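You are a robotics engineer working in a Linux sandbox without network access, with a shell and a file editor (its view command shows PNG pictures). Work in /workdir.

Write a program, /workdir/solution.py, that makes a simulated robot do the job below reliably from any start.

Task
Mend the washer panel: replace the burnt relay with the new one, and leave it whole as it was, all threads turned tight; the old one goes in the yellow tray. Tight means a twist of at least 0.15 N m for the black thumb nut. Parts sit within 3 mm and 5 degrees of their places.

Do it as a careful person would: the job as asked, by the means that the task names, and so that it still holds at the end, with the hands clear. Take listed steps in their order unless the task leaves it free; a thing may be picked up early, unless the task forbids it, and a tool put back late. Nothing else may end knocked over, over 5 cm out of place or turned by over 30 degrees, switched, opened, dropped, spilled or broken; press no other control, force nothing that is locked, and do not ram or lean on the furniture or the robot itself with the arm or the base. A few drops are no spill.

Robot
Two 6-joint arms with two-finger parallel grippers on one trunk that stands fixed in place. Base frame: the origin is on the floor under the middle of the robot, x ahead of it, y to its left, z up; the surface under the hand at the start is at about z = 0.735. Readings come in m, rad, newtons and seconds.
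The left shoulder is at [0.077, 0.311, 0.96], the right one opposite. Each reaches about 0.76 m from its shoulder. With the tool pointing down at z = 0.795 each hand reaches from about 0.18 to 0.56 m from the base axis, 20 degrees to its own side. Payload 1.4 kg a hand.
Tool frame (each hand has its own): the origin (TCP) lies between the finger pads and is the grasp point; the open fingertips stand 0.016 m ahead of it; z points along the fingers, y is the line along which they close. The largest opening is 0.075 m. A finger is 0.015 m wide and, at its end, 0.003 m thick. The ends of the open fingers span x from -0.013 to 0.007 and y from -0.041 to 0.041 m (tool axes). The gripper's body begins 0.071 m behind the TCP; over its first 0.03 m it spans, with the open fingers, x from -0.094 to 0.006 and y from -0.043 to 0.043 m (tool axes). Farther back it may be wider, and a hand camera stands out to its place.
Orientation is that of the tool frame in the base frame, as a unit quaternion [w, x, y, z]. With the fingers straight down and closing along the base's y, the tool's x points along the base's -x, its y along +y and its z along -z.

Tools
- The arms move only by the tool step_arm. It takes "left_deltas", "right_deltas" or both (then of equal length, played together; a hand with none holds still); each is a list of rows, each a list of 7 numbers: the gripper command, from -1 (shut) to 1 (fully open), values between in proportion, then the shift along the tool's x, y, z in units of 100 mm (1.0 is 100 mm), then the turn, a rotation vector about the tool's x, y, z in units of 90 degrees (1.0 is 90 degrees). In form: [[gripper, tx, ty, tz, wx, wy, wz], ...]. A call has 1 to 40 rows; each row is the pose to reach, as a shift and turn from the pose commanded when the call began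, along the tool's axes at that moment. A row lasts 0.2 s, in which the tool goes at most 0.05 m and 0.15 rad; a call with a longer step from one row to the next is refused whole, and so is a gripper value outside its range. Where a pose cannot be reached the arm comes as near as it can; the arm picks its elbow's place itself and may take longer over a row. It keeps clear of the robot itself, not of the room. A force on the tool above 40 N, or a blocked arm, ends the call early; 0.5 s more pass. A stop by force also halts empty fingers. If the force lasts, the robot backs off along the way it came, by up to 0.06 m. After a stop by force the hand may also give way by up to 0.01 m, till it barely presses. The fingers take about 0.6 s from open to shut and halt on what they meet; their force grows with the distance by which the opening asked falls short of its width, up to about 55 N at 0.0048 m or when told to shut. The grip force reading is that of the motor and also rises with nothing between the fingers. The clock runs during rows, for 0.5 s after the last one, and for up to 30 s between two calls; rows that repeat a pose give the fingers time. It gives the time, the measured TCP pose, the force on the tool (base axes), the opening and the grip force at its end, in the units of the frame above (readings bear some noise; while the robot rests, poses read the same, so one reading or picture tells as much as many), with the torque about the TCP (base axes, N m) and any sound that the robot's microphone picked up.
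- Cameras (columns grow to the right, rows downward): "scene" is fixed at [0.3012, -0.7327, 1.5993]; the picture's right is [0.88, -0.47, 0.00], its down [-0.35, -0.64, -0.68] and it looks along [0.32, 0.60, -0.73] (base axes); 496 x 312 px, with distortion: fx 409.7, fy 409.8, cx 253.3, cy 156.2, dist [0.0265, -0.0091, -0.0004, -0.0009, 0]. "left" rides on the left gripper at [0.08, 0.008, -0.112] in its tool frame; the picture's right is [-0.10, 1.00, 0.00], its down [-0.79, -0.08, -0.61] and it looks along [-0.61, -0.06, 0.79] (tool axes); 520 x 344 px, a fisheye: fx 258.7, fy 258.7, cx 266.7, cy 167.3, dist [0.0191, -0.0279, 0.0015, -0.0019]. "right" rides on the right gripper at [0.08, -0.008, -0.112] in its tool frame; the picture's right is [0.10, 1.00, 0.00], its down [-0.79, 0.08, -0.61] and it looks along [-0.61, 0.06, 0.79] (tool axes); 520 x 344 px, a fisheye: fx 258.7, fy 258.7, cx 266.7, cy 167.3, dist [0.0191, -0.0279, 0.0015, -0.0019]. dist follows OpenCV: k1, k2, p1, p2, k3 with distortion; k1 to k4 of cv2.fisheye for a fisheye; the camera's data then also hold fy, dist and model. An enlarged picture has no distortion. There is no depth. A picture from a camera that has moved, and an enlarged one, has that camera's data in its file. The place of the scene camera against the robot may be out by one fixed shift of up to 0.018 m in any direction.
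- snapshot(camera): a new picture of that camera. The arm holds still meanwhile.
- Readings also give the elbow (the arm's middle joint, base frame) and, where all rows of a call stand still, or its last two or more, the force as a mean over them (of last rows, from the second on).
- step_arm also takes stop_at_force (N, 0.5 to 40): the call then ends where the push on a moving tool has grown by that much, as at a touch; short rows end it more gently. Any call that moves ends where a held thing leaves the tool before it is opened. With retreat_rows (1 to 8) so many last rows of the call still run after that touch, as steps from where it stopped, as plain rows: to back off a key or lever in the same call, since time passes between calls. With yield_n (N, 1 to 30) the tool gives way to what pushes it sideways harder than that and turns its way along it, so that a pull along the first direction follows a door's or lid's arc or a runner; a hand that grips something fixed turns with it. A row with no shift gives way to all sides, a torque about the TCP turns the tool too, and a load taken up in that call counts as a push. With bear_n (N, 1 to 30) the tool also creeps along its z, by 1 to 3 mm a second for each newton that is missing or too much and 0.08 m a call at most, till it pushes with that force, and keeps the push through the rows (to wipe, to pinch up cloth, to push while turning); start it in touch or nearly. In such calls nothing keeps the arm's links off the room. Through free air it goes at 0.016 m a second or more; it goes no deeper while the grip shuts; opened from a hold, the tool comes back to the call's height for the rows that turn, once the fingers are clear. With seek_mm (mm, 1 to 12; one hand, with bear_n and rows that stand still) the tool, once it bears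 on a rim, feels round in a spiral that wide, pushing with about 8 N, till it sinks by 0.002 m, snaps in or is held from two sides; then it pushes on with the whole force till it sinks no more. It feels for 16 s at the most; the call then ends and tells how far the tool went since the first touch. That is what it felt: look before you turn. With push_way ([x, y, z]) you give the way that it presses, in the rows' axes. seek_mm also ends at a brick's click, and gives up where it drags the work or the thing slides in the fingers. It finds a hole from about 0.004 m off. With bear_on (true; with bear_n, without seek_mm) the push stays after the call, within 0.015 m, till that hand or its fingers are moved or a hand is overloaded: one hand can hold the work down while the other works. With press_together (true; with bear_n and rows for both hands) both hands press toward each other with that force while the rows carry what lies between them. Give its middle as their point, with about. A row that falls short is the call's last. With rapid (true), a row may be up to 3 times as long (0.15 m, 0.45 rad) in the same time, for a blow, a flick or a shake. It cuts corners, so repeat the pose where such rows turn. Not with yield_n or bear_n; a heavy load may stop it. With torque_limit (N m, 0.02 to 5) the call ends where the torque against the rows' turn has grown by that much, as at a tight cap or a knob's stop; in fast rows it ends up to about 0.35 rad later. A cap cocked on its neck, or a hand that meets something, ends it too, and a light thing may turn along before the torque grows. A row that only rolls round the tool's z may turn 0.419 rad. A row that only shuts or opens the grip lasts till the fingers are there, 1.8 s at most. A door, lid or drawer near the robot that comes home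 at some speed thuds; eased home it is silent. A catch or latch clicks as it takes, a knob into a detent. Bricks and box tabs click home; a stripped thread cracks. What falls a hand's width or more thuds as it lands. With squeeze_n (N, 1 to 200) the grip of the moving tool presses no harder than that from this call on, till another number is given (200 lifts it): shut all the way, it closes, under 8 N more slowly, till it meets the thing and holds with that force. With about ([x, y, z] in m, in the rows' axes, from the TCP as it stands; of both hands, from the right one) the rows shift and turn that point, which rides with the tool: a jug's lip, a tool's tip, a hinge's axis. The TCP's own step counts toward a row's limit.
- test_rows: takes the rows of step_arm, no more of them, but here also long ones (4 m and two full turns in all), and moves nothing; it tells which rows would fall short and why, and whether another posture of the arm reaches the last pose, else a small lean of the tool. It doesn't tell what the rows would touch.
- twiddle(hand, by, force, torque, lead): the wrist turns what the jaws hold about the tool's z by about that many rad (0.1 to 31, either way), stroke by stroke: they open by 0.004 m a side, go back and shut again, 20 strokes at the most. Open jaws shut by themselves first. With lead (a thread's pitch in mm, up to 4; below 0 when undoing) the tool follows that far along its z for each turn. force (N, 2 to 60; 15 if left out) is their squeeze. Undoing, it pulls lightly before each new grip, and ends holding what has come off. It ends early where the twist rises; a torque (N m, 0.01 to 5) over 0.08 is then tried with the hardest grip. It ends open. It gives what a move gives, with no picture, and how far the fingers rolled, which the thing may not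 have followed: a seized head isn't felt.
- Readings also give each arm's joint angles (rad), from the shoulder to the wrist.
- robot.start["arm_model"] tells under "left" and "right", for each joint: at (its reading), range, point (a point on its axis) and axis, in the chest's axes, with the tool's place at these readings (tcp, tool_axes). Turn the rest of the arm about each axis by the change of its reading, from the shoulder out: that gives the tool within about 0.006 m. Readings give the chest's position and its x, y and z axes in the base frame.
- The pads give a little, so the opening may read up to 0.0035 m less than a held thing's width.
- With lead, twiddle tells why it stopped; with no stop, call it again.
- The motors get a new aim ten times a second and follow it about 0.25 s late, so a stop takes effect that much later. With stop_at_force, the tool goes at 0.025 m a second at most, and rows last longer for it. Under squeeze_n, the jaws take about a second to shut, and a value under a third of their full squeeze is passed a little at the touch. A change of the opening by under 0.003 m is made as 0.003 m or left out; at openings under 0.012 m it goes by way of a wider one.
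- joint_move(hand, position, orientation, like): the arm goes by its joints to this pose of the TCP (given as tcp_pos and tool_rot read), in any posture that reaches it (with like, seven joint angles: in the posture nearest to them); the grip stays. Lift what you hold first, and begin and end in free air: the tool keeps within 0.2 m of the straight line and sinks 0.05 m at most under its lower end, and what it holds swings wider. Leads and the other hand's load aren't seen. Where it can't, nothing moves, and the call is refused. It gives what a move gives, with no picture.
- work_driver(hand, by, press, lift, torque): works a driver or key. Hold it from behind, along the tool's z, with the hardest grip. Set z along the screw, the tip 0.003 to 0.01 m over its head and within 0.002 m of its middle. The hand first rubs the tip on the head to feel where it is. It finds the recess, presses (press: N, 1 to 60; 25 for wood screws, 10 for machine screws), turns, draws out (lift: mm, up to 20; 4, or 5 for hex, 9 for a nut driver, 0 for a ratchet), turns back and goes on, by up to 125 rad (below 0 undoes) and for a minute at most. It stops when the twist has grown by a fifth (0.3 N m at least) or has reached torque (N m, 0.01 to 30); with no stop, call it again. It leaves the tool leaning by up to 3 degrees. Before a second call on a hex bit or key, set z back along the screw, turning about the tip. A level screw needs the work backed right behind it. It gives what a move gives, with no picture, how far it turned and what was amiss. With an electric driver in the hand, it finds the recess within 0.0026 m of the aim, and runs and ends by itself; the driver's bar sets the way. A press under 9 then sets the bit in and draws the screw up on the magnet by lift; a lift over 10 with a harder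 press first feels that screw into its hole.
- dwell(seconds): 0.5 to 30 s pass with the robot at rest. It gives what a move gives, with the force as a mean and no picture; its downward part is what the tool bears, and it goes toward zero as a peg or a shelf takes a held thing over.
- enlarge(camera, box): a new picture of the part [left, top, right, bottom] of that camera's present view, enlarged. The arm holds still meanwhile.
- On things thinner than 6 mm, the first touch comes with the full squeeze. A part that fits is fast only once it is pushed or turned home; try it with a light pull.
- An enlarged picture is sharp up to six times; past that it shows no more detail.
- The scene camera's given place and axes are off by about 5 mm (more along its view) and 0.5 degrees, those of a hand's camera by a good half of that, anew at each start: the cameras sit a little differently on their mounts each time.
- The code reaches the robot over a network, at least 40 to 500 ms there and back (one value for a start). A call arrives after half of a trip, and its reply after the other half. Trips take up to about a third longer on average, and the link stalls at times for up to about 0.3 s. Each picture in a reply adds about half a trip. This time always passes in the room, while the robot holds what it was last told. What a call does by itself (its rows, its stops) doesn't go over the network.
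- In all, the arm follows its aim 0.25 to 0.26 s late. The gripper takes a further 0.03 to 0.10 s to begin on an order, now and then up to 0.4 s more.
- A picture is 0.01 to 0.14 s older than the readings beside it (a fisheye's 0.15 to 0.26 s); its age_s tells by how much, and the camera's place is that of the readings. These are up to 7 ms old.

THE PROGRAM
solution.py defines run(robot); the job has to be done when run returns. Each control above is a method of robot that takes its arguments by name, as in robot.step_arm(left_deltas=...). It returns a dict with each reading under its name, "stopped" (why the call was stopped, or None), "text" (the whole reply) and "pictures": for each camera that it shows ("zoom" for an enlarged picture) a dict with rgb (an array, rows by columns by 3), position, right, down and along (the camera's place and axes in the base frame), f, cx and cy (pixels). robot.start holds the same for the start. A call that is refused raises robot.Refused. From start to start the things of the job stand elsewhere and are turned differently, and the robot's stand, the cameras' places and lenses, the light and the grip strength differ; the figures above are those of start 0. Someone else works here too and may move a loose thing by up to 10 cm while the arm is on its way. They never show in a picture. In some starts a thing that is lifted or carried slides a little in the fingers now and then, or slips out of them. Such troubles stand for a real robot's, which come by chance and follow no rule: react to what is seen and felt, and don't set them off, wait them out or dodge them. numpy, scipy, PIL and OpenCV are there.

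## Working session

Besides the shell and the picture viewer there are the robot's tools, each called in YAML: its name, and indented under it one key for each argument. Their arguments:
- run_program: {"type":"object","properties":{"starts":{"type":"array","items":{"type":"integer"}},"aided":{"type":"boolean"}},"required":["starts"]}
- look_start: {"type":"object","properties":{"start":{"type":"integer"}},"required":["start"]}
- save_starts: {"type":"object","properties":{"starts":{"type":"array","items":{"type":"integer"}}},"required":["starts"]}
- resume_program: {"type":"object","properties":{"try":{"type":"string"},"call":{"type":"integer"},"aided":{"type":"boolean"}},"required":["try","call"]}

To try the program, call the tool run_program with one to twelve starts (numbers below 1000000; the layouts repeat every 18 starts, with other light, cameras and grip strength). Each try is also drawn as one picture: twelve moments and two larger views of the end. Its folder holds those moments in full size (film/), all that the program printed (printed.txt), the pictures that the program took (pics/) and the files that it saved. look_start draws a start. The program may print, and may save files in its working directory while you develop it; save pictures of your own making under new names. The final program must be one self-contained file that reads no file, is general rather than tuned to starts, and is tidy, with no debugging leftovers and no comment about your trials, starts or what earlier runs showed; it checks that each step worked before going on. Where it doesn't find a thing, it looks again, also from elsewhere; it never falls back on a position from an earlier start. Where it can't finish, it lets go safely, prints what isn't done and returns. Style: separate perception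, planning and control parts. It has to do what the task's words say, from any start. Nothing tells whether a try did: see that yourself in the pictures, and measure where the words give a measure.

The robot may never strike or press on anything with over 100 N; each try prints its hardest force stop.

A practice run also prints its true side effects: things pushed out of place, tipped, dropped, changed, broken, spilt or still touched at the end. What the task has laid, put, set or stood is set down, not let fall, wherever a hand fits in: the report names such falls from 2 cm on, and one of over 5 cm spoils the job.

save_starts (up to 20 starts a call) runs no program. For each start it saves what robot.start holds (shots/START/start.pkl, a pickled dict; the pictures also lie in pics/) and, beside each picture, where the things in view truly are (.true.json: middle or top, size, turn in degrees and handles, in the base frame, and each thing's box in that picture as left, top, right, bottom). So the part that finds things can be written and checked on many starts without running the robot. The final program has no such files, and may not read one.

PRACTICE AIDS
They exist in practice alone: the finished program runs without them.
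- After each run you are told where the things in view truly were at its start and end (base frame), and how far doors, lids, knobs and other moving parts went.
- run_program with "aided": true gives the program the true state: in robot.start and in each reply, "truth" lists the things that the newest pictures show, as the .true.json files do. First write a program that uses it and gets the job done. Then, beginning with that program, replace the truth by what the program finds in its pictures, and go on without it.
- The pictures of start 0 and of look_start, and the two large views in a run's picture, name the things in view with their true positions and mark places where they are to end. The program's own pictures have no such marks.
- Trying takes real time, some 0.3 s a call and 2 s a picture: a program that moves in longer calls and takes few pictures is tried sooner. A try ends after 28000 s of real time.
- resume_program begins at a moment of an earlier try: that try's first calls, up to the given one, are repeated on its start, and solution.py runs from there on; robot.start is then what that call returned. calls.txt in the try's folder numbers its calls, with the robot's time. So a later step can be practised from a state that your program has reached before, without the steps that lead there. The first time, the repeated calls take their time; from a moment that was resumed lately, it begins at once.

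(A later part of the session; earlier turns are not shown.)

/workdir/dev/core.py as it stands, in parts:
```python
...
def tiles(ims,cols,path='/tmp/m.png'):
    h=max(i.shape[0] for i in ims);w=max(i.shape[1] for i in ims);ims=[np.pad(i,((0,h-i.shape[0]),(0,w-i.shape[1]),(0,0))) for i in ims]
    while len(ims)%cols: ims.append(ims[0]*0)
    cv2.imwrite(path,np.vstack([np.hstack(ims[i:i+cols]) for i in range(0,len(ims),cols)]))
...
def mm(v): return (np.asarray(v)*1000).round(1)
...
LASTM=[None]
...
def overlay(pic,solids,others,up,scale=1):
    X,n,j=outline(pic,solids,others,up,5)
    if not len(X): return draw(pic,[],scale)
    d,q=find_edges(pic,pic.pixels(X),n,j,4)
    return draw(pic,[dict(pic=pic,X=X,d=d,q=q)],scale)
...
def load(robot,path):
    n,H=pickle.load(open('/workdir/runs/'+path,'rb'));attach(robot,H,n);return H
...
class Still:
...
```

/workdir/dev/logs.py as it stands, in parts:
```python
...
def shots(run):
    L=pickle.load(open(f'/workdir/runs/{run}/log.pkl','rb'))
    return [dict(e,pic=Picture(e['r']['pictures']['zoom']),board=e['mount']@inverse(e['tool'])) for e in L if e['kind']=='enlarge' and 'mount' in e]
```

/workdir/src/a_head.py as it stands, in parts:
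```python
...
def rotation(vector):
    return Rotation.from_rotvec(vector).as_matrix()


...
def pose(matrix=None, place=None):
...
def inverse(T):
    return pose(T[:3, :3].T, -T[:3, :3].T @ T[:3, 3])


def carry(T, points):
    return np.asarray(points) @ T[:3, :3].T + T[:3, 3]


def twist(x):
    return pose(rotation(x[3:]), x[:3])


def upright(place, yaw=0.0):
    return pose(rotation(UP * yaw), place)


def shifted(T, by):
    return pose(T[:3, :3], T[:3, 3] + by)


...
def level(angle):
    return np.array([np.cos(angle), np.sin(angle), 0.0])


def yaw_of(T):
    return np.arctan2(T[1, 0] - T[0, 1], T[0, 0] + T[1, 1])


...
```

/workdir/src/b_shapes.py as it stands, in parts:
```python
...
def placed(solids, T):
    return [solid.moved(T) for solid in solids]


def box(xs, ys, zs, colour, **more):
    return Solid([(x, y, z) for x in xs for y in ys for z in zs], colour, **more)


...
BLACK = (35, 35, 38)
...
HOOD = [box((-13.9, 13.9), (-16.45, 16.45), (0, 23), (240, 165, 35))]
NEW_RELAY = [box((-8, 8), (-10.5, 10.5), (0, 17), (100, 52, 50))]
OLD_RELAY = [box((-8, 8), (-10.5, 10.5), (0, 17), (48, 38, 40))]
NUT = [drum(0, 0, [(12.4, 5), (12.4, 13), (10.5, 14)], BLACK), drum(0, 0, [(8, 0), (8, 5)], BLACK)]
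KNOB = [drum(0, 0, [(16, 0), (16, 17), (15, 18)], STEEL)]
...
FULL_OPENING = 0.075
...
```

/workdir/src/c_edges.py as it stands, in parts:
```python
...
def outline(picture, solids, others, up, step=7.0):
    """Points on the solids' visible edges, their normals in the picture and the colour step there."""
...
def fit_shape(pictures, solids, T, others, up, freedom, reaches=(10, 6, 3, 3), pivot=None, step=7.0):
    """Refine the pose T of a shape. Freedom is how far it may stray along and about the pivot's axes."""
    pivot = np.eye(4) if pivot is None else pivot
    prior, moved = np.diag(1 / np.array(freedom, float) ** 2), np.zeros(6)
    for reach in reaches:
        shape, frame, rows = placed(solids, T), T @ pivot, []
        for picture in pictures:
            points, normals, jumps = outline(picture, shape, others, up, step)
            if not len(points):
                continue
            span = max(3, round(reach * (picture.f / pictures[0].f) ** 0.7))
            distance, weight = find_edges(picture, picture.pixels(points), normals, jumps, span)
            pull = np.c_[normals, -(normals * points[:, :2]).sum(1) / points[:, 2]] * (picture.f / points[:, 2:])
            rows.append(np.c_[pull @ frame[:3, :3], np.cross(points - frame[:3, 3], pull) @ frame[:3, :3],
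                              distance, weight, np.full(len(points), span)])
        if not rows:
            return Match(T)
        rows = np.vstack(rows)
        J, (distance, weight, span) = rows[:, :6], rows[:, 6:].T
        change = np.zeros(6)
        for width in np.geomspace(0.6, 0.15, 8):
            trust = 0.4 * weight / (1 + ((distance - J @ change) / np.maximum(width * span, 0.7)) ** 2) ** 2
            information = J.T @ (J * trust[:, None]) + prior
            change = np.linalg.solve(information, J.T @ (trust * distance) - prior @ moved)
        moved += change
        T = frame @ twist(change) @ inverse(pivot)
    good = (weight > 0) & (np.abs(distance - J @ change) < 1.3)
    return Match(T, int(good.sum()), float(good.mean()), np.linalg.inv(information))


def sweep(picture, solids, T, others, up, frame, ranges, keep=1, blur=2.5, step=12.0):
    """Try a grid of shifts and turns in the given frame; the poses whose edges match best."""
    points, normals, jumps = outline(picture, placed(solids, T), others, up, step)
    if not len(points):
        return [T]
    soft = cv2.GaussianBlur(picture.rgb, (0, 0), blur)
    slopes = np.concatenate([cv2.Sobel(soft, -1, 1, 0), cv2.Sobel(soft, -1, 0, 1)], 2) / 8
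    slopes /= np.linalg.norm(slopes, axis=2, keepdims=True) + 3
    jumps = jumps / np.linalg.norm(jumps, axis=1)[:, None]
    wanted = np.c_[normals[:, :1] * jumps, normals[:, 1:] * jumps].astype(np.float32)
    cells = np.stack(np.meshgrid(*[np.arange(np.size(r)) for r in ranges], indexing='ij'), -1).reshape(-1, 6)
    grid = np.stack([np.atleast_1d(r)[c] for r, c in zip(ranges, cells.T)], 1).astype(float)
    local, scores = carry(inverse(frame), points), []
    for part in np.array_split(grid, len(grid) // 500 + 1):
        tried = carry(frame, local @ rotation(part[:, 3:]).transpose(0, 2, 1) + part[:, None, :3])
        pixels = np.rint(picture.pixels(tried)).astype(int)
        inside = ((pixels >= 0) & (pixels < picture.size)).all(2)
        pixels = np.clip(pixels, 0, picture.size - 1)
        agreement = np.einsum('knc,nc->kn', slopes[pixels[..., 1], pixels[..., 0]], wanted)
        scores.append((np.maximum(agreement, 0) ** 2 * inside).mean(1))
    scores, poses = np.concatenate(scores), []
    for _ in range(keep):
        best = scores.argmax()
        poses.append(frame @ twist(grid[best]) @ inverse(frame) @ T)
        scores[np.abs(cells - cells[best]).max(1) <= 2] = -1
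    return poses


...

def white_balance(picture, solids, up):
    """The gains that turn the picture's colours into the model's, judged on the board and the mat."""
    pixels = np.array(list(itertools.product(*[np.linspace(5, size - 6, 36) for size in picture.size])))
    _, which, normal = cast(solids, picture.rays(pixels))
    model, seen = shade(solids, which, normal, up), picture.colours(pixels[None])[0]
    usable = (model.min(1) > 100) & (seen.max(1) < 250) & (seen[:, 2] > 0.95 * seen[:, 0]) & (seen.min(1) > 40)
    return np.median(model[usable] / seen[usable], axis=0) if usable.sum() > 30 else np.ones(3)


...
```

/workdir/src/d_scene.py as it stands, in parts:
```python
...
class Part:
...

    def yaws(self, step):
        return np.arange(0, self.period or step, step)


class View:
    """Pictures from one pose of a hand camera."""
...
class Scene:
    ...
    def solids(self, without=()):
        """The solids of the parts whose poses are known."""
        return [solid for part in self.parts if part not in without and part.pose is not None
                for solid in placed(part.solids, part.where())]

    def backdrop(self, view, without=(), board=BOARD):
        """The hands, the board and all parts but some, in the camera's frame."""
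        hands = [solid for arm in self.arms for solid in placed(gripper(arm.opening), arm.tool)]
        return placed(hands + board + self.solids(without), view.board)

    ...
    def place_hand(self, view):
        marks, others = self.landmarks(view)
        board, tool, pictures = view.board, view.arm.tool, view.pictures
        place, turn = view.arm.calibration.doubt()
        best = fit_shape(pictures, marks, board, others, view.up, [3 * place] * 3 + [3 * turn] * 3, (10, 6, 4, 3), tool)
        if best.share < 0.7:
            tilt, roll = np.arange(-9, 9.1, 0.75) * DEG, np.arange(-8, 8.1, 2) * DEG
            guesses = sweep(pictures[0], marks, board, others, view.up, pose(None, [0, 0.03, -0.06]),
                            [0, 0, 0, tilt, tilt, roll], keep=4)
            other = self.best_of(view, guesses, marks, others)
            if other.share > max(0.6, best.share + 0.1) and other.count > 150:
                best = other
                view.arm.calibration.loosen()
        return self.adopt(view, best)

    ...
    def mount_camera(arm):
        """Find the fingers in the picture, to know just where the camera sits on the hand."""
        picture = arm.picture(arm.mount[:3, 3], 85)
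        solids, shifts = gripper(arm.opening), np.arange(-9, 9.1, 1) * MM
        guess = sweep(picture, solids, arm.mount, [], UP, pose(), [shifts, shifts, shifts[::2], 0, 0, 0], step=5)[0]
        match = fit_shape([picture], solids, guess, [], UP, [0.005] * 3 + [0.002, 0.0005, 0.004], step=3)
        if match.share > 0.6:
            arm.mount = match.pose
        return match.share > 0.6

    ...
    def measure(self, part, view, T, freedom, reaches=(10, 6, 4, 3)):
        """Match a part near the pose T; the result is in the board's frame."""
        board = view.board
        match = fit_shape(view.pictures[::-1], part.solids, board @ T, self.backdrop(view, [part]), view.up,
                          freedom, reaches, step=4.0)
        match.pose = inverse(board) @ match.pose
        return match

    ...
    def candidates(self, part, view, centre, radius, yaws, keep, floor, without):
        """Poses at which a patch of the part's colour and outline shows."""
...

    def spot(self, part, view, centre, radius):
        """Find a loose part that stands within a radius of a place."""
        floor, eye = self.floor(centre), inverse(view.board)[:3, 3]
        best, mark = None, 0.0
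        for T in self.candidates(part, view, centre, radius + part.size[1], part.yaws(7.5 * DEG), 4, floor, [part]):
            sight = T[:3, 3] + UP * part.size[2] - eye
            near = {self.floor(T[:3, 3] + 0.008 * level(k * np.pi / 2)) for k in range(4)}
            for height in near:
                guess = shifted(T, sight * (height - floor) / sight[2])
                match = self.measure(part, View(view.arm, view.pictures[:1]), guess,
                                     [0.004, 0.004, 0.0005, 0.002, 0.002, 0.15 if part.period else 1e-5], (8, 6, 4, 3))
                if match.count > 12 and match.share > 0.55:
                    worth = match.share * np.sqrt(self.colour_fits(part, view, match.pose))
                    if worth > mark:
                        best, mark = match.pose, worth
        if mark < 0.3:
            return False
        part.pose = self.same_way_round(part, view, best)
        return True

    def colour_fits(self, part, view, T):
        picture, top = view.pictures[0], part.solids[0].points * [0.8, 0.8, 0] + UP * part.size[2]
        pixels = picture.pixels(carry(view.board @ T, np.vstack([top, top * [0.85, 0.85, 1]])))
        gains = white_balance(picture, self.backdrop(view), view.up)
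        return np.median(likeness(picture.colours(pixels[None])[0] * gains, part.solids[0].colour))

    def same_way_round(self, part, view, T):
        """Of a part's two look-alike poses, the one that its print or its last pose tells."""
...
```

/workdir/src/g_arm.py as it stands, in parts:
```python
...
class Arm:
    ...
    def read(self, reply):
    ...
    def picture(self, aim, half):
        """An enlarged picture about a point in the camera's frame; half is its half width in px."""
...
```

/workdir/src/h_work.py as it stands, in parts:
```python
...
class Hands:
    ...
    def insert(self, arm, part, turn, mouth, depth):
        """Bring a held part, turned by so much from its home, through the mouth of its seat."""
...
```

```bash
cd /workdir; cat dev/core.py; cat solution.py; cat /tmp/f2.py; cat dev/ba3.py; cat dev/logs.py
```

```text
import glob,pickle,time,sys,os
for _f in sorted(glob.glob('/workdir/src/[a-z]_*.py')):
    exec(compile(open(_f).read(),_f,'exec'))
np.set_printoptions(precision=4,suppress=True,linewidth=170)
class Spy:
    """counts calls and logs replies"""
    def __init__(s,robot,n=0): s._r=robot;s.start=robot.start;s.Refused=robot.Refused;s.n=n;s.log=[];s.arms={}
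    def __getattr__(s,k):
        f=getattr(s._r,k)
        def g(**kw):
            r=f(**kw);s.n+=1
            ex={a:b for a,b in r.items() if not (a.startswith(('left_','right_','chest')) or a in('text','pictures','time_s','stopped','truth') or a=='stops so far' or a.startswith('stopped in') or 'joints allow' in a or 'times; it has' in a)}
            if ex or r['stopped']: print(f'   [{s.n}] {k}:',r['stopped'],ex)
            e=dict(n=s.n,kind=k,kw=kw,r={a:b for a,b in r.items() if a!='text'})
            if k=='enlarge' and kw['camera'] in s.arms:
                a=s.arms[kw['camera']];e.update(q=a.q,qc=a.command,opening=a.opening,mount=a.mount,tool=a.tool if a.calibration else None)
            s.log.append(e)
            return r
        return g
def checkpoint(spy,name,state):
    rs=[(a,a.robot,a.reply) for a in spy.arms.values()]
    for a,_,_ in rs: a.robot=None;a.reply=None
    pickle.dump((spy.n,spy.arms,state),open(f'ck_{name}.pkl','wb'))
    for a,r,p in rs: a.robot=r;a.reply=p
    print(f'== checkpoint {name} at call {spy.n}')
def restore(robot,path):
    n,arms,state=pickle.load(open(path,'rb'))
    spy=Spy(robot,n);spy.arms=arms
    for a in arms.values(): a.robot=spy
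    return spy,arms,state
def save(spy): pickle.dump(spy.log,open('log.pkl','wb'))
def truth(robot,name): return [t for t in robot.start['truth'] if t['name']==name]
def tool_at(place,yaw,lean,point=(0,0,0.016)):
    R=rotation(UP*yaw)@rotation([0,-lean,0])@np.diag([-1.,1,-1])
    return pose(R,np.array(place)-R@point)
def draw(pic,infos,scale=2):
    im=cv2.resize(pic.rgb[...,::-1].astype(np.uint8),None,fx=scale,fy=scale,interpolation=cv2.INTER_CUBIC)
    for o in infos:
        if o['pic'] is not pic: continue
        for uv,d,q in zip(pic.pixels(o['X']),o['d'],o['q']):
            c=(0,255,0) if q>0 and abs(d)<1.3 else (0,0,255) if q>0 else (255,0,255)
            cv2.circle(im,tuple(int(round(((a+.5)*scale-.5)*16)) for a in uv),int(8*scale+4),c,-1,cv2.LINE_AA,4)
    return im
def render(pic,solids,up):
    u,v=np.meshgrid(np.arange(pic.size[0]),np.arange(pic.size[1]))
    _,w,n=cast(solids,pic.rays(np.c_[u.ravel(),v.ravel()]))
    return shade(solids,w,n,up).reshape(*u.shape,3)[...,::-1].astype(np.uint8)
def ortho(pic,board,z,xr,yr,ppm=4,grid=10):
    ys=np.arange(yr[1],yr[0],-1/ppm);xs=np.arange(xr[1],xr[0],-1/ppm)
    Y,X=np.meshgrid(ys,xs)
    uv=pic.pixels(carry(board,np.stack([X,Y,np.full_like(X,z)],-1)/1000)).astype(np.float32)
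    im=cv2.remap(np.ascontiguousarray(pic.rgb[...,::-1]).astype(np.uint8),uv[...,0],uv[...,1],cv2.INTER_CUBIC)
    if grid:
        ov=im.copy()
        gy=range(int(np.ceil(yr[0]/grid))*grid,int(yr[1])+1,grid);gx=range(int(np.ceil(xr[0]/grid))*grid,int(xr[1])+1,grid)
        for y in gy: c=int(round((yr[1]-y)*ppm));cv2.line(ov,(c,0),(c,im.shape[0]),(255,0,255),1)
        for x in gx: c=int(round((xr[1]-x)*ppm));cv2.line(ov,(0,c),(im.shape[1],c),(255,0,255),1)
        im=cv2.addWeighted(im,0.7,ov,0.3,0)
        for y in gy: cv2.putText(im,str(y),(int(round((yr[1]-y)*ppm))+1,10),0,0.35,(0,255,255),1)
        for x in gx: cv2.putText(im,str(x),(0,int(round((xr[1]-x)*ppm))-1),0,0.35,(0,255,255),1)
    return im
def tiles(ims,cols,path='/tmp/m.png'):
    h=max(i.shape[0] for i in ims);w=max(i.shape[1] for i in ims);ims=[np.pad(i,((0,h-i.shape[0]),(0,w-i.shape[1]),(0,0))) for i in ims]
    while len(ims)%cols: ims.append(ims[0]*0)
    cv2.imwrite(path,np.vstack([np.hstack(ims[i:i+cols]) for i in range(0,len(ims),cols)]))
def radial(arm,p):
    d=np.array(p)-carry(arm.calibration.base,arm.chain.points[0]);return np.arctan2(d[1],d[0])
def mm(v): return (np.asarray(v)*1000).round(1)
def tr(reply,name,base):
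    return [(mm(carry(base,t['centre'])).tolist(),t['yaw'],t.get('tilt')) for t in reply['truth'] if t['name']==name]
def about(T,c,angle,rise=0):
    return upright(np.array(c)+UP*rise,angle)@pose(None,-np.array(c))@T
def put_down(a,T,push=3):
    a.glide(shifted(T,[0,0,0.004]));q0=a.joints_for(T)
    a.play([a.lead([q0])[0]+a.bearing(q0,-UP*push*s,TIP) for s in(0.3,0.6,1,1)]+[q0])
def survey(sc,a,poses,aim,half=50):
    for T in poses:
        a.swing(a.joints_for(T));sc.look(a,halves=(150,));a.picture(carry(a.mount@inverse(a.tool),aim),half)
# ---------------- instrumentation
import functools
VERB=[1]
def _wrap(cls,name,post):
    f=getattr(cls,name);static=isinstance(cls.__dict__[name],staticmethod)
    def g(*a,**k):
        st=post(None,a,k,True)
        r=f(*a,**k);post((r,st),a,k,False);return r
    setattr(cls,name,staticmethod(g) if static else g)
SPY=[None]
def _adopt(r,a,k,pre):
    v,m=a
    if pre: return v.arm.tool
    print(f'  [{SPY[0].n if SPY[0] else 0}] look {v.arm.side[0]} n={m.count} s={m.share:.2f}',mm(gap(v.arm.tool,r[1])) if r[0] else 'LOST')
_wrap(Scene,'adopt',_adopt)
def _refit(r,a,k,pre):
    sc,p,v=a[:3]
    if pre: return p.where()
    m=LASTM[0]
    if p.hand or VERB[0]>1 or not r[0] or np.abs(gap(p.where(),r[1])[:2]).max()>0.0006: print(f'     refit {p.name} n={m.count} s={m.share:.2f}',mm(gap(p.where(),r[1])),'at',mm(p.where()[:3,3]))
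LASTM=[None]
def _measure(r,a,k,pre):
    if not pre:
        LASTM[0]=r[0]
_wrap(Scene,'measure',_measure);_wrap(Scene,'refit',_refit)
TN={'fascia':'white fascia','knob':'programme knob','left nut':'black thumb nut','right nut':'black thumb nut','hood':'amber splash hood','burnt relay':'burnt relay','new relay':'new relay','tray':'yellow tray','housing':'control panel housing'}
def true_pose(name,near=None):
    for e in SPY[0].log[::-1]:
        T=e['r'].get('truth')
        if T:
            b=[t for t in T if t['name']=='panel kit board'];c=[t for t in T if t['name']==TN[name]]
            if b and c:
                B=inverse(upright([*b[0]['centre'][:2],0.735],(b[0]['yaw']+90)*DEG))
                L=[(mm(carry(B,t['centre'])-UP*t['size'][2]/2).round().tolist(),wrap(t['yaw']+90,360),t.get('tilt')) for t in c]
                return min(L,key=lambda l:np.linalg.norm(np.array(l[0])-mm(near))) if near is not None else L
            return None
def _spot(r,a,k,pre):
    if not pre:
        p=a[1];print(f'     spot {p.name}',r[0],(mm(p.pose[:3,3]),round(yaw_of(p.pose)/DEG)) if r[0] else '','true',true_pose(p.name,a[3]) if SPY[0] else '')
_wrap(Scene,'spot',_spot)
def _mount(r,a,k,pre):
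    if pre: return a[0].mount
    print('  mount',a[0].side,r[0],mm(gap(inverse(r[1])@a[0].mount,np.eye(4))))
_wrap(Scene,'mount_camera',_mount)
def _trim(r,a,k,pre):
    if pre: return SPY[0].n,carry(a[1],a[2])-carry(a[0].tool,a[2])
    if SPY[0].n>r[1][0]: print('     trim',r[0],SPY[0].n-r[1][0],mm(r[1][1]),'->',mm(carry(a[1],a[2])-carry(a[0].tool,a[2])),mm(gap(a[1],a[0].tool)[3:]).round())
_wrap(Arm,'trim',_trim)
TRACE=[0]
def _play(r,a,k,pre):
    if not pre and TRACE[0]:
        arm=a[0];print(f'      [{SPY[0].n}] {arm.side[0]} tip',mm(arm.tip),'F',arm.force,'tq',arm.torque,'lag',mm(arm.command-arm.q).round(),'o',arm.opening)
_wrap(Arm,'play',_play)
def traced(cls,name):
    def post(r,a,k,pre): TRACE[0]+=1 if pre else -1
    _wrap(cls,name,post)
def overlay(pic,solids,others,up,scale=1):
    X,n,j=outline(pic,solids,others,up,5)
    if not len(X): return draw(pic,[],scale)
    d,q=find_edges(pic,pic.pixels(X),n,j,4)
    return draw(pic,[dict(pic=pic,X=X,d=d,q=q)],scale)
def dump(H,name):
    spy=SPY[0]
    for a in(H.left,H.right): a.robot=None
    pickle.dump((spy.n,H),open(f'ck_{name}.pkl','wb'))
    for a in(H.left,H.right): a.robot=spy
    print(f'== checkpoint {name} call {spy.n} t={spy.log[-1]["r"]["time_s"] if spy.log else 0}',flush=True)
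def attach(robot,H,n):
    spy=SPY[0]=Spy(robot,n)
    for a in(H.left,H.right): a.robot=spy;spy.arms[a.side]=a
    return spy
def load(robot,path):
    n,H=pickle.load(open('/workdir/runs/'+path,'rb'));attach(robot,H,n);return H
def _look(r,a,k,pre):
    if not pre and SPY[0]:
        sc,arm=a[0],a[1]
        SPY[0].log[-1]['scene']=dict(n=len(r[0].pictures),aim=a[2],tools={x.side:(x.tool,x.opening,x.mount) for x in sc.arms},parts={p.name:(p.pose,p.hand.side if p.hand else None,p.fitted) for p in sc.parts})
_wrap(Scene,'look',_look)
class Still:
    def __init__(s,side,tool,opening,mount): s.side,s.tool,s.opening,s.mount=side,tool,opening,mount
def views(run):
    """(call, scene, view, log entry) for each look of a run"""
    L=pickle.load(open(f'/workdir/runs/{run}/log.pkl','rb'));out={}
    for i,e in enumerate(L):
        if 'scene' in e:
            d=e['scene'];arms={k:Still(k,*v) for k,v in d['tools'].items()};sc=Scene(list(arms.values()))
            for p in sc.parts: p.pose,h,p.fitted=d['parts'][p.name];p.hand=arms.get(h)
            out[e['n']]=sc,View(arms[e['kw']['camera']],[Picture(x['r']['pictures']['zoom']) for x in L[i+1-d['n']:i+1]]),e
    return out
import sys;sys.path.insert(0,'/workdir/dev')
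from core import *
traced(Hands,'lower');traced(Hands,'push_home')
def run(robot):
  n,arms,old=pickle.load(open('/workdir/runs/022_start9/ck_new.pkl','rb'))
  H=Hands.__new__(Hands);H.left,H.right=arms['left'],arms['right'];H.resting=[];H.scene=sc=Scene([H.left,H.right])
  for a in arms.values(): a.sag=np.zeros(6);a.load=None;a.heard='';print(a.friction)
  spy=attach(robot,H,n);L,R=H.left,H.right;L.partner=R;R.partner=L
  for p,at in((sc.knob,(-62,-35,9)),(sc.right_nut,(-132,-173,0)),(sc.left_nut,(-135,142,0)),(sc.fascia,(-200,-4,0)),(sc.hood,(-127,84,0)),(sc.old_relay,(-125,25,0))):
    p.fitted=False;p.pose=upright(np.array(at)*MM)
  try:
    p=sc.new_relay
    H.find(L,p,np.array([0,.23,0]))
    g=H.reach_for(L,p,lambda:[sc.seat(p)],[0]);print(H.close(L,p,g),L.opening,mm(p.pose[:3,3]))
    dump(H,'relay_held')
    H.insert(L,p,0,0.0245,0.0225);print(true_pose(p.name))
    dump(H,'relay_in')
    print(H.push_home(L,p),true_pose(p.name));H.let_go(L,p,sc.seat(p));p.fitted=True
    H.sight(L,p);print(true_pose(p.name))
    dump(H,'relay_done')
    p=sc.hood
    g=H.reach_for(L,p,lambda:[sc.seat(p)],[0]);print(H.close(L,p,g),L.opening,mm(p.pose[:3,3]))
    H.insert(L,p,0,0.0245,0.017);H.let_go(L,p,sc.seat(p));p.fitted=True
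    H.sight(L,p);print(true_pose(p.name))
    dump(H,'hood_done')
    p=sc.fascia
    g=H.reach_for(R,p,lambda:[sc.seat(p)],[90*DEG]);print(H.close(R,p,g),R.opening,mm(p.pose[:3,3]))
    dump(H,'fascia_held')
    H.insert(R,p,0,0.036,0.021);H.let_go(R,p,sc.seat(p));p.fitted=True
    H.sight(R,p);print(true_pose(p.name))
    dump(H,'fascia_done')
  finally: save(spy)
import sys;sys.path.insert(0,'/workdir/dev')
from logs import *
from ba3 import *
cases=[]
for run,ns in(('022',(414,417,420)),('024',(479,470))):
  sh={e['n']:e for e in shots(run+'_start9')}
  for n in ns:
    e=sh[n];a=Still('left',e['tool'],e['opening'],e['mount']);sc=Scene([a]);sc.fascia.fitted=False
    for p in sc.parts[1:]: p.pose=None
    cases.append((sc,View(a,[e['pic']]),sc.new_relay,upright([-.05,.212,.009],69*DEG)))
cases=tune(lambda p:[box((-p['x'],p['x']),(-p['y'],p['y']),(p['b'],p['z']),(95,58,58))],dict(x=7.8,y=10.3,z=17,b=0),cases)
tiles([overlay(v.pictures[0],placed(p.solids,v.board@T),sc.backdrop(v,[p]),v.up) for sc,v,p,T in cases[:4]],4)
"""fit size parameters of one part from views"""
from core import *
from scipy.optimize import minimize
def edge_res(sc,v,solids,T,part,reach=6):
    out=[]
    for pic in v.pictures:
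        X,n,j=outline(pic,placed(solids,v.board@T),sc.backdrop(v,[part]),v.up,4)
        if len(X):
            d,q=find_edges(pic,pic.pixels(X),n,j,reach);out.append((pic,X,n,d,q))
    return out
def tune(build,P,cases,rounds=3,freedom=(.004,.004,.0004,.002,.002,.1)):
    """cases: (scene, view, part, T)"""
    names=list(P);cases=[list(c) for c in cases]
    for rd in range(rounds):
        H=np.eye(len(names))/1.**2;b=np.zeros(len(names));S=build(P);sh=[]
        D=[[ (s2.points-s.points)/.01 for s,s2 in zip(S,build({**P,k:P[k]+.01}))] for k in names]
        allp=np.vstack([s.points for s in S]);allD=[np.vstack(d) for d in D]
        ed=np.vstack([s.edges[:,:2]+o for s,o in zip(S,np.cumsum([0]+[len(s.points) for s in S]))])
        for c in cases:
            sc,v,part,T=c;part.solids=S
            m=sc.measure(part,v,T,freedom,(14,8,6,4));c[3]=T=m.pose;sh.append(round(m.share,2));F=v.board@T
            for pic,X,n,d,q in edge_res(sc,v,S,T,part)[-1:]:
                g=np.c_[n,-(n*X[:,:2]).sum(1)/X[:,2]]*(pic.f/X[:,2:])@F[:3,:3];Xb=carry(inverse(F),X)
                a,bb=allp[ed[:,0]],allp[ed[:,1]];t=np.clip(((Xb[:,None]-a)*(bb-a)).sum(2)/((bb-a)**2).sum(1),0,1)
                k=np.linalg.norm(a+(bb-a)*t[...,None]-Xb[:,None],axis=2).argmin(1);t=t[np.arange(len(k)),k][:,None]
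                A=np.stack([((dd[ed[k,0]]*(1-t)+dd[ed[k,1]]*t)*g).sum(1) for dd in allD],1)
                J=np.c_[g,np.cross(Xb,g)];w=.3*q/(1+(d/3)**2)**2
                Hc=np.linalg.inv(J.T@(J*w[:,None])+np.diag(1/np.array(freedom)**2));B=A.T@(J*w[:,None])
                H+=A.T@(A*w[:,None])-B@Hc@B.T;b+=A.T@(w*d)-B@Hc@(J.T@(w*d))
        C=np.linalg.inv(H);x=C@b
        for k,nm in enumerate(names): P[nm]+=x[k]
    print(sh,' '.join(f'{nm}={P[nm]:.2f}({x[k]:+.2f}±{np.sqrt(C[k,k]):.2f})' for k,nm in enumerate(names)),[mm(c[3][:3,3]) for c in cases[:3]])
    return cases
from core import *
def replay(run,ck=None,start=None):
    L=pickle.load(open(f'/workdir/runs/{run}/log.pkl','rb'))
    n,arms,_=pickle.load(open(f'/workdir/runs/{ck}','rb'))
    out={s:[] for s in arms}
    for e in L:
        if e['kind']!='step_arm': continue
        for s,a in arms.items():
            rows=e['kw'].get(s+'_deltas')
            a.read(e['r'])
            if rows is None: continue
            o=a.chain.forward(a.command)[0]
            for r in rows:
                r=np.array(r);a.command=solve_joints(a.chain.forward,o@pose(rotation(r[4:]*np.pi/2),r[1:4]/10),a.command)
            if e['r']['stopped']: a.command=a.q.copy()
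            T,J=a.chain.forward(a.q)
            out[s].append(dict(n=e['n'],q=a.q,qc=a.command,tau=-J.T@np.r_[e['r'][s+'_ft_force'],a.torque],r=e['r'],rows=rows))
    return out,arms
def shots(run):
    L=pickle.load(open(f'/workdir/runs/{run}/log.pkl','rb'))
    return [dict(e,pic=Picture(e['r']['pictures']['zoom']),board=e['mount']@inverse(e['tool'])) for e in L if e['kind']=='enlarge' and 'mount' in e]
```

```bash
cd /workdir; sed -i 's/z=17,b=0/z=17,b=2.5/' /tmp/f2.py; python /tmp/f2.py; cat /tmp/f1.py; ls runs shots/0 shots/0/pics; python - <<'E'
import json,glob
f=glob.glob('/workdir/shots/9/pics/*scene*.true.json')+glob.glob('/workdir/shots/9/*scene*.true.json')
for t in json.load(open(f[0])) if isinstance(json.load(open(f[0])),list) else json.load(open(f[0])).values(): print(t)
E
```

```text
[0.47, 0.66, 0.56, 0.83, 0.83] x=7.75(-0.02±0.04) y=10.31(-0.01±0.05) z=17.35(+0.12±0.64) b=2.39(-0.07±0.71) [array([-51.7, 212.1,  10.3]), array([-50.7, 212.2,   9.4]), array([-50.5, 212.2,   8.9])]
import sys;sys.path.insert(0,'/workdir/dev')
from logs import *
sh={e['n']:e for e in shots('024_start9')}
ims=[]
for n in(478,481,483,485):
    e=sh[n];a=Still('left',e['tool'],e['opening'],e['mount']);sc=Scene([a]);sc.fascia.fitted=False
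    for p in sc.parts[1:]: p.pose=None
    v=View(a,[e['pic']]);p=sc.new_relay;pic=e['pic']
    g=white_balance(pic,sc.backdrop(v),v.up);T=upright([-.05,.212,.009],69*DEG)
    print(n,'gain',g,'colour',pic.colours(pic.pixels(carry(v.board@T,np.array([[[.006,.008,.017],[-.006,-.008,.017]]]))))[0]*g,sc.colour_fits(p,v,T))
    C=sc.candidates(p,v,np.array([-.05,.212,0]),.05,p.yaws(7.5*DEG),4,.009,[p]);print([(mm(c[:3,3]),round(yaw_of(c)/DEG)) for c in C])
    for c in C[:1]:
        m=sc.measure(p,v,c,[.004,.004,.0005,.002,.002,.15],(8,6,4,3));print(m.count,m.share,mm(m.pose[:3,3]))
    ims.append(overlay(pic,placed(p.solids,v.board@T),sc.backdrop(v,[p]),v.up))
tiles(ims,4)
runs:
002_start2
003_start2
004_start1
004_start2
005_start2
006_start9
007_start2
008_start9
009_start9
010_start9
011_start9
012_start9
013_start9
014_start9
015_start9
016_start9
017_start9
018_start9
019_start9
020_start9
021_start9
022_start9
023_start9
024_start9

shots/0:
pics
start.pkl

shots/0/pics:
000_left.json
000_left.png
000_left.true.json
000_right.json
000_right.png
000_right.true.json
000_scene.json
000_scene.png
000_scene.true.json
0.0
[{'name': 'white fascia', 'centre': [0.48, -0.015, 0.768], 'size': [0.27, 0.058, 0.024], 'yaw': -90.0, 'tilt': 0, 'foot_top_z': [0.756, 0.78], 'box': [236, 128, 273, 195]}, {'name': 'new relay', 'centre': [0.43, 0.197, 0.752], 'size': [0.021, 0.016, 0.017], 'yaw': -21.0, 'tilt': 0, 'foot_top_z': [0.744, 0.761]}, {'name': 'black thumb nut', 'centre': [0.48, 0.107, 0.787], 'size': [0.025, 0.025, 0.014], 'yaw': -90.0, 'tilt': 0, 'foot_top_z': [0.78, 0.794], 'box': [230, 128, 237, 134]}, {'name': 'black thumb nut', 'centre': [0.48, -0.137, 0.787], 'size': [0.025, 0.025, 0.014], 'yaw': -90.0, 'tilt': 0, 'foot_top_z': [0.78, 0.794], 'box': [259, 179, 267, 187]},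 {'name': 'programme knob', 'centre': [0.48, -0.081, 0.789], 'size': [0.032, 0.032, 0.018], 'yaw': -90.0, 'tilt': 0, 'foot_top_z': [0.78, 0.798], 'box': [251, 165, 261, 176]}, {'name': 'scrap', 'top': [0.48, -0.27, 0.748], 'size': [0.094, 0.074], 'yaw': -90.0}, {'name': 'yellow tray', 'centre': [0.48, -0.27, 0.755], 'size': [0.1, 0.08, 0.022], 'yaw': -90.0, 'tilt': 0, 'foot_top_z': [0.744, 0.766], 'box': [263, 203, 300, 241]}, {'name': 'control panel housing', 'centre': [0.48, -0.015, 0.768], 'size': [0.27, 0.058, 0.048], 'yaw': -90.0, 'tilt': 0, 'foot_top_z': [0.744, 0.792], 'box': [233, 130, 273, 196]}, {'name': 'panel kit board', 'centre': [0.48, -0.015, 0.743], 'size': [0.67, 0.16, 0.017], 'yaw': -90.0, 'tilt': 0, 'foot_top_z': [0.735, 0.752], 'box': [203, 118, 316, 256]}, {'name': 'blue t-shirt', 'centre': [0.526, 0.467, 0.781], 'corners': [[0.431, 0.547, 0.74], [0.409, 0.421, 0.745], [0.612, 0.379, 0.803], [0.628, 0.562, 0.75]], 'top_z': 0.876, 'own_corners': [[0.569, 0.565, 0.737], [0.55, 0.533, 0.736], [0.486, 0.564, 0.766], [0.5, 0.563, 0.739]], 'lies_open': 0.12, 'neck': [0.505, 0.408, 0.814], 'box': [181, 46, 239, 93]}, {'name': 'yellow towel', 'centre': [0.509, -0.487, 0.759], 'corners': [[0.549, -0.372, 0.742], [0.439, -0.42, 0.749], [0.492, -0.63, 0.753], [0.541, -0.637, 0.748]], 'top_z': 0.811, 'own_corners': [[0.527, -0.403, 0.738], [0.583, -0.493, 0.74], [0.541, -0.637, 0.748], [0.532, -0.422, 0.775]], 'lies_open': 0.24, 'box': [291, 242, 356, 314]}]
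```

View /tmp/m.png

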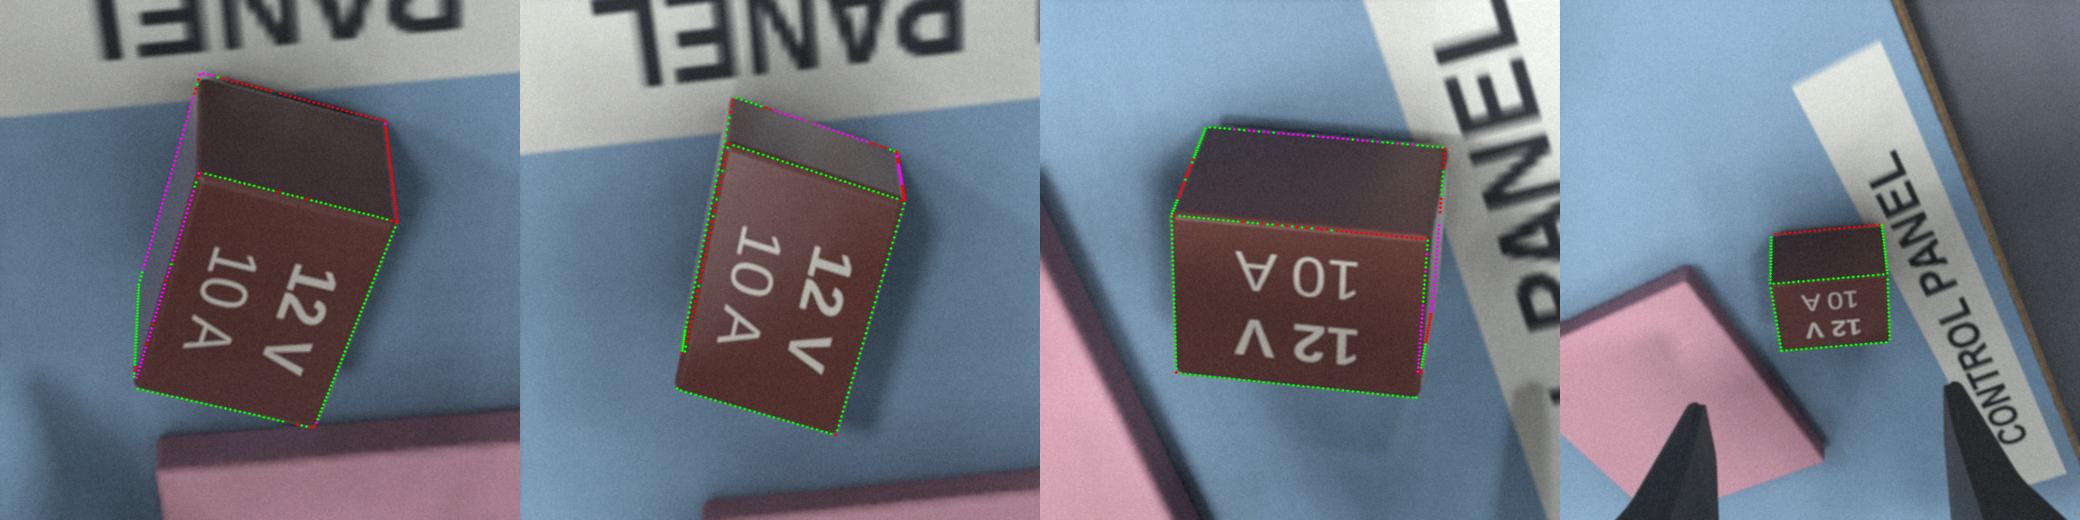

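```bash
cd /workdir; python - <<'E'
import re
def sub(f,a,b):
    s=open(f).read();assert s.count(a)==1,(f,a,s.count(a));open(f,'w').write(s.replace(a,b))
sub('src/b_shapes.py',"""NEW_RELAY = [box((-8, 8), (-10.5, 10.5), (0, 17), (100, 52, 50))]
OLD_RELAY = [box((-8, 8), (-10.5, 10.5), (0, 17), (48, 38, 40))]
""","""RELAY_PINS = box((-4, 4), (-6, 6), (0, 2), BLACK, dull=True)
NEW_RELAY = [box((-7.8, 7.8), (-10.3, 10.3), (2.2, 17), (95, 56, 56)), RELAY_PINS]
OLD_RELAY = [box((-7.8, 7.8), (-10.3, 10.3), (2.2, 17), (48, 38, 40)), RELAY_PINS]
""")
f='src/c_edges.py'
sub(f,"""                              distance, weight, np.full(len(points), span)])""","""                              distance, weight, np.full(len(points), span),
                              np.maximum(1.3, 0.35 * MM * picture.f / points[:, 2])])""")
sub(f,"J, (distance, weight, span) = rows","J, (distance, weight, span, tolerance) = rows")
sub(f,"np.abs(distance - J @ change) < 1.3)","np.abs(distance - J @ change) < tolerance)")
s=open(f).read()
a=s.index('def sweep(');b=s.index('def white_balance')
s=s[:a]+'''def sweep(picture, solids, starts, others, up, frame, ranges, keep=1, step=12.0):
    """Try a grid of shifts and turns in the given frame from some poses; those whose edges match best."""
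    soft = cv2.GaussianBlur(picture.rgb, (0, 0), 2.5)
    slopes = np.concatenate([cv2.Sobel(soft, -1, 1, 0), cv2.Sobel(soft, -1, 0, 1)], 2) / 8
    slopes /= np.linalg.norm(slopes, axis=2, keepdims=True) + 3
    cells = np.stack(np.meshgrid(*[np.arange(np.size(r)) for r in ranges], indexing='ij'), -1).reshape(-1, 6)
    grid = np.stack([np.atleast_1d(r)[c] for r, c in zip(ranges, cells.T)], 1).astype(float)
    found = []
    for T in starts:
        points, normals, jumps = outline(picture, placed(solids, T), others, up, step)
        jumps = jumps / np.linalg.norm(jumps, axis=1)[:, None]
        wanted = np.c_[normals[:, :1] * jumps, normals[:, 1:] * jumps].astype(np.float32)
        local, scores = carry(inverse(frame), points), []
        for part in np.array_split(grid, len(grid) // 500 + 1):
            tried = carry(frame, local @ rotation(part[:, 3:]).transpose(0, 2, 1) + part[:, None, :3])
            pixels = np.rint(picture.pixels(tried)).astype(int)
            inside = ((pixels >= 0) & (pixels < picture.size)).all(2)
            pixels = np.clip(pixels, 0, picture.size - 1)
            agreement = np.einsum('knc,nc->kn', slopes[pixels[..., 1], pixels[..., 0]], wanted)
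            scores.append((np.maximum(agreement, 0) ** 2 * inside).sum(1) / (len(points) + 3))
        scores = np.concatenate(scores)
        for _ in range(keep):
            best = scores.argmax()
            found.append((scores[best], frame @ twist(grid[best]) @ inverse(frame) @ T))
            scores[np.abs(cells - cells[best]).max(1) <= 2] = -1
    return [T for _, T in sorted(found, key=lambda entry: -entry[0])[:keep]]


def likeness(rgb, colour):
    """How well colours agree, from 0 to 1. Brightness counts for little, as glare and shade change it."""
    difference = rgb - colour
    bright = difference.mean(-1)
    hue = np.linalg.norm(difference - bright[..., None], axis=-1) / (10 + 0.3 * np.linalg.norm(colour - colour.mean()))
    return np.exp(-0.5 * (hue ** 2 + (bright / 55) ** 2))


'''+s[b:]
open(f,'w').write(s)
f='src/d_scene.py'
sub(f,"sweep(pictures[0], marks, board, others","sweep(pictures[0], marks, [board], others")
sub(f,"sweep(picture, solids, arm.mount, []","sweep(picture, solids, [arm.mount], []")
s=open(f).read()
a=s.index('    def spot(');b=s.index('    def colour_fits')
s=s[:a]+'''    def spot(self, part, view, centre, radius):
        """Find a loose part that stands within a radius of a place."""
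        floor, board = self.floor(centre), view.board
        others, shifts = self.backdrop(view, [part]), np.arange(-9, 9.1, 1.5) * MM
        yaws = (0 if part.pose is None else yaw_of(part.pose)) + np.arange(-90, 90, 5) * DEG * (part.period > 0)
        turns = np.arange(-90, 90, 15) * DEG if part.period and part.size[1] < FULL_OPENING else [0]
        best, mark = None, 0.0
        for T in self.candidates(part, view, centre, radius + part.size[1], np.unique(yaws), 4, floor, [part]):
            sight = T[:3, 3] + UP * part.size[2] - inverse(board)[:3, 3]
            for height in {self.floor(T[:3, 3] + 0.008 * level(k * np.pi / 2)) for k in range(4)}:
                guess = board @ shifted(T, sight * (height - floor) / sight[2])
                guess = sweep(view.pictures[0], part.solids, [guess @ upright([0, 0, 0], turn) for turn in turns], others,
                              view.up, guess, [shifts, shifts, 0, 0, 0, np.array([0, -5, 5]) * DEG], step=5)[0]
                match = self.measure(part, view, inverse(board) @ guess,
                                     [0.004, 0.004, 0.0005, 0.002, 0.002, 0.1 if part.period else 1e-5], (9, 6, 4, 3))
                if match.count > 12 and match.share > 0.55:
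                    worth = match.share * np.sqrt(self.colour_fits(part, view, match.pose))
                    if worth > mark:
                        best, mark = match.pose, worth
            if mark > 0.7:
                break
        if mark < 0.3:
            return False
        part.pose = self.same_way_round(part, view, best)
        return True

'''+s[b:]
s=s.replace('''
    def yaws(self, step):
        return np.arange(0, self.period or step, step)
''','')
open(f,'w').write(s)
E
cat > /tmp/f3.py <<'E'
import sys;sys.path.insert(0,'/workdir/dev')
from logs import *
import time
S=shots('024_start9');ims=[]
def mk(e):
    a=Still(e['kw']['camera'],e['tool'],e['opening'],e['mount']);sc=Scene([a]);sc.fascia.fitted=False
    for p in sc.parts[1:]: p.pose=None
    return a,sc
for i,e in enumerate(S):
    if e['kw']['box'][2]-e['kw']['box'][0]<200: continue
    a,sc=mk(e);pics=[e['pic']]+([S[i+1]['pic']] if i+1<len(S) and S[i+1]['n']==e['n']+1 else [])
    if len(pics)==2: a.tool=S[i+1]['tool']
    v=View(a,pics);p=sc.new_relay;t=time.time()
    class C: 
        def doubt(s): return .003,.01
        def learn(s,T,sp): a.tool=T
        def loosen(s): pass
    a.calibration=C();sc.place_hand(v)
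    r=sc.spot(p,v,np.array([-.05,.22,0]),.13 if len(pics)==1 else .03);print(e['n'],len(pics),round(time.time()-t,2),LASTM[0].share if LASTM[0] else None)
E
python /tmp/f3.py
```

```text
  [0] look l n=315 s=0.94 [-1.9 -0.6  1.1  1.7 -4.8  4.3]
     spot new relay False  true 
423 1 0.98 0.42424242424242425
  [0] look l n=244 s=0.97 [-2.2 -0.3  0.5  1.  -6.9  5.9]
     spot new relay False  true 
425 1 1.0 0.05555555555555555
  [0] look l n=181 s=0.91 [ 0.3 -1.7  0.6  1.2  1.5 -2.7]
     spot new relay False  true 
427 1 0.91 0.0
  [0] look l n=154 s=0.92 [-0.1 -0.2  3.2  1.2  6.5  3.7]
     spot new relay True (array([-50.4, 211.2,   9. ]), 72) true 
429 1 0.74 0.5555555555555556
  [0] look l n=422 s=0.94 [-1.5  0.4  0.3  0.7 -6.9  0.6]
     spot new relay True (array([-50.3, 212. ,   9. ]), 69) true 
431 1 0.5 0.9375
  [0] look l n=576 s=0.84 [ 1.2 -1.5  2.1 -9.  -4.6 -1.9]
     spot new relay True (array([-50.7, 212.2,   9.4]), 68) true 
433 2 0.78 0.0
  [0] look l n=314 s=0.96 [-1.6  0.4  0.6  2.3 -4.9  2.5]
     spot new relay False  true 
436 1 1.13 0.42857142857142855
  [0] look l n=155 s=0.95 [-1.   1.  -1.7 -2.6 -7.3  0.7]
     spot new relay False  true 
438 1 0.91 0.0
  [0] look l n=249 s=0.92 [-1.  -1.4  1.1  5.7 -2.   0.9]
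     spot new relay False  true 
440 1 1.12 0.1
  [0] look l n=568 s=0.87 [ 0.7 -1.4  1.9 -9.2 -3.7 -2.4]
     spot new relay True (array([-50.3, 212. ,   9.5]), 68) true 
442 2 0.99 0.0
  [0] look l n=315 s=0.96 [-1.4  0.8  0.4  2.8 -4.7  3.4]
     spot new relay False  true 
445 1 1.1 0.48
  [0] look l n=140 s=0.95 [-0.8  0.3 -1.3 -2.9 -7.3 -0.1]
     spot new relay False  true 
447 1 1.08 0.0
  [0] look l n=246 s=0.93 [-0.7 -1.   1.3  7.9 -2.4  2.5]
     spot new relay False  true 
449 1 1.01 0.0
  [0] look l n=558 s=0.85 [ 0.6 -1.4  1.6 -8.5 -2.3 -3. ]
     spot new relay True (array([-50.3, 212.2,   9.3]), 68) true 
451 2 0.42 0.7650273224043715
  [0] look l n=310 s=0.95 [-1.3  0.8  0.2  2.  -3.8  5.4]
     spot new relay False  true 
454 1 0.94 0.4
  [0] look l n=149 s=0.96 [-1.1  0.8 -1.7 -2.5 -5.7 -0. ]
     spot new relay False  true 
456 1 0.75 0.4117647058823529
  [0] look l n=254 s=0.93 [-0.2 -1.1  1.4  5.9 -0.9  2.3]
     spot new relay True (array([-35.1, 120.5,   9. ]), 0) true 
458 1 0.93 0.2608695652173913
  [0] look l n=548 s=0.85 [ 0.4 -1.4  1.7 -8.  -1.9 -3.1]
     spot new relay True (array([-50.7, 212.3,   9.4]), 68) true 
460 2 1.07 0.13793103448275862
  [0] look l n=313 s=0.95 [-1.1  1.4  0.2  2.8 -3.9  6.3]
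     spot new relay False  true 
463 1 1.06 0.47368421052631576
  [0] look l n=151 s=0.95 [-1.   0.4 -1.6 -2.6 -7.3 -0.9]
     spot new relay False  true 
465 1 0.8 0.20833333333333334
  [0] look l n=250 s=0.92 [-0.8 -1.2  1.   4.9 -4.8  0.6]
     spot new relay True (array([-35.1, 120.8,   9. ]), 0) true 
467 1 1.02 0.20833333333333334
  [0] look l n=556 s=0.87 [ 0.5 -0.9  1.6 -8.5 -2.4 -3. ]
     spot new relay True (array([-50.8, 212.2,   9.4]), 68) true 
469 2 0.96 0.5303030303030303
  [0] look l n=312 s=0.95 [-1.2  0.8  0.3  1.7 -2.6  5. ]
     spot new relay False  true 
472 1 1.0 0.4
  [0] look l n=144 s=0.94 [-0.8  0.5 -1.4 -2.8 -7.1 -1.8]
     spot new relay False  true 
474 1 0.83 0.21052631578947367
  [0] look l n=258 s=0.93 [-0.8 -1.1  1.   7.6 -2.6  1.1]
     spot new relay False  true 
476 1 1.0 0.20833333333333334
  [0] look l n=577 s=0.87 [ 0.4 -1.   1.6 -5.7 -0.8 -1.7]
     spot new relay True (array([-50.2, 212.1,   9.2]), 68) true 
478 2 0.43 0.7405405405405405
  [0] look l n=315 s=0.96 [-1.3  0.3  0.3  2.4 -2.9  2. ]
     spot new relay False  true 
481 1 1.04 0.6153846153846154
  [0] look l n=149 s=0.94 [-0.7  0.8 -1.2 -2.6 -6.4  1.1]
     spot new relay False  true 
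483 1 0.84 0.4117647058823529
  [0] look l n=256 s=0.92 [-0.7 -1.3  0.9  7.9 -2.1  0.7]
     spot new relay False  true 
485 1 1.0 0.20833333333333334
```

```bash
cd /workdir; cat > /tmp/f4.py <<'E'
import sys;sys.path.insert(0,'/workdir/dev')
from logs import *
S={e['n']:e for e in shots('024_start9')};ims=[];ims2=[]
for n in (423,425,427,458):
    e=S[n];a=Still(e['kw']['camera'],e['tool'],e['opening'],e['mount']);sc=Scene([a]);sc.fascia.fitted=False
    for p in sc.parts[1:]: p.pose=None
    v=View(a,[e['pic']]);p=sc.new_relay
    class C: 
        def doubt(s): return .003,.01
        def learn(s,T,sp): a.tool=T
        def loosen(s): pass
    a.calibration=C();sc.place_hand(v);pic=e['pic']
    g=white_balance(pic,sc.backdrop(v),v.up);T=upright([-.0504,.212,.009],69*DEG)
    Cs=sc.candidates(p,v,np.array([-.05,.22,0]),.15,np.arange(-90,90,5)*DEG,6,.009,[p]);print(n,g,[(mm(c[:3,3]).round().tolist(),round(yaw_of(c)/DEG)) for c in Cs])
    m=sc.measure(p,v,T,[.004,.004,.0005,.002,.002,.1],(9,6,4,3));print(m.count,m.share,mm(m.pose[:3,3]),sc.colour_fits(p,v,m.pose))
    ims.append(overlay(pic,placed(p.solids,v.board@m.pose),sc.backdrop(v,[p]),v.up))
    ims2.append(np.repeat((likeness(pic.rgb*g,p.solids[0].colour)*255).astype(np.uint8)[...,None],3,2))
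tiles(ims+ims2,4)
E
python /tmp/f4.py
```

```text
  [0] look l n=315 s=0.94 [-1.9 -0.6  1.1  1.7 -4.8  4.3]
423 [1.0013 0.9998 1.0324] [([3.0, 144.0, 9.0], -90), ([-37.0, 107.0, 9.0], 0), ([-37.0, 123.0, 9.0], 0), ([-54.0, 213.0, 9.0], 65), ([28.0, 110.0, 9.0], -20), ([-13.0, 144.0, 9.0], -90)]
17 0.5151515151515151 [-50.3 211.    9. ] 0.2908713924439358
  [0] look l n=244 s=0.97 [-2.2 -0.3  0.5  1.  -6.9  5.9]
425 [0.9971 0.9814 1.0154] [([-62.0, 215.0, 9.0], 70), ([-42.0, 106.0, 9.0], 0), ([-42.0, 123.0, 9.0], 0), ([3.0, 360.0, 9.0], -90), ([-139.0, 108.0, 9.0], -90), ([90.0, 81.0, 9.0], 0)]
11 0.8461538461538461 [-50.3 212.3   9. ] 0.4216639615325588
  [0] look l n=181 s=0.91 [ 0.3 -1.7  0.6  1.2  1.5 -2.7]
427 [1.0184 1.0322 1.0672] [([6.0, 144.0, 9.0], -90), ([16.0, 360.0, 9.0], 85), ([-33.0, 108.0, 9.0], -5), ([29.0, 108.0, 9.0], 0), ([-32.0, 122.0, 9.0], -20), ([-9.0, 144.0, 9.0], -90)]
0 0.0 [-50.4 212.    9. ] 0.019434306908487752
  [0] look l n=254 s=0.93 [-0.2 -1.1  1.4  5.9 -0.9  2.3]
458 [0.9825 0.9934 1.0421] [([-51.0, 213.0, 9.0], 70), ([3.0, 144.0, 9.0], -90), ([-36.0, 107.0, 9.0], 0), ([-36.0, 123.0, 9.0], 0), ([-12.0, 144.0, 9.0], -90), ([28.0, 107.0, 9.0], 0)]
22 0.5945945945945946 [-50.2 211.    9. ] 0.7164918964916738
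```

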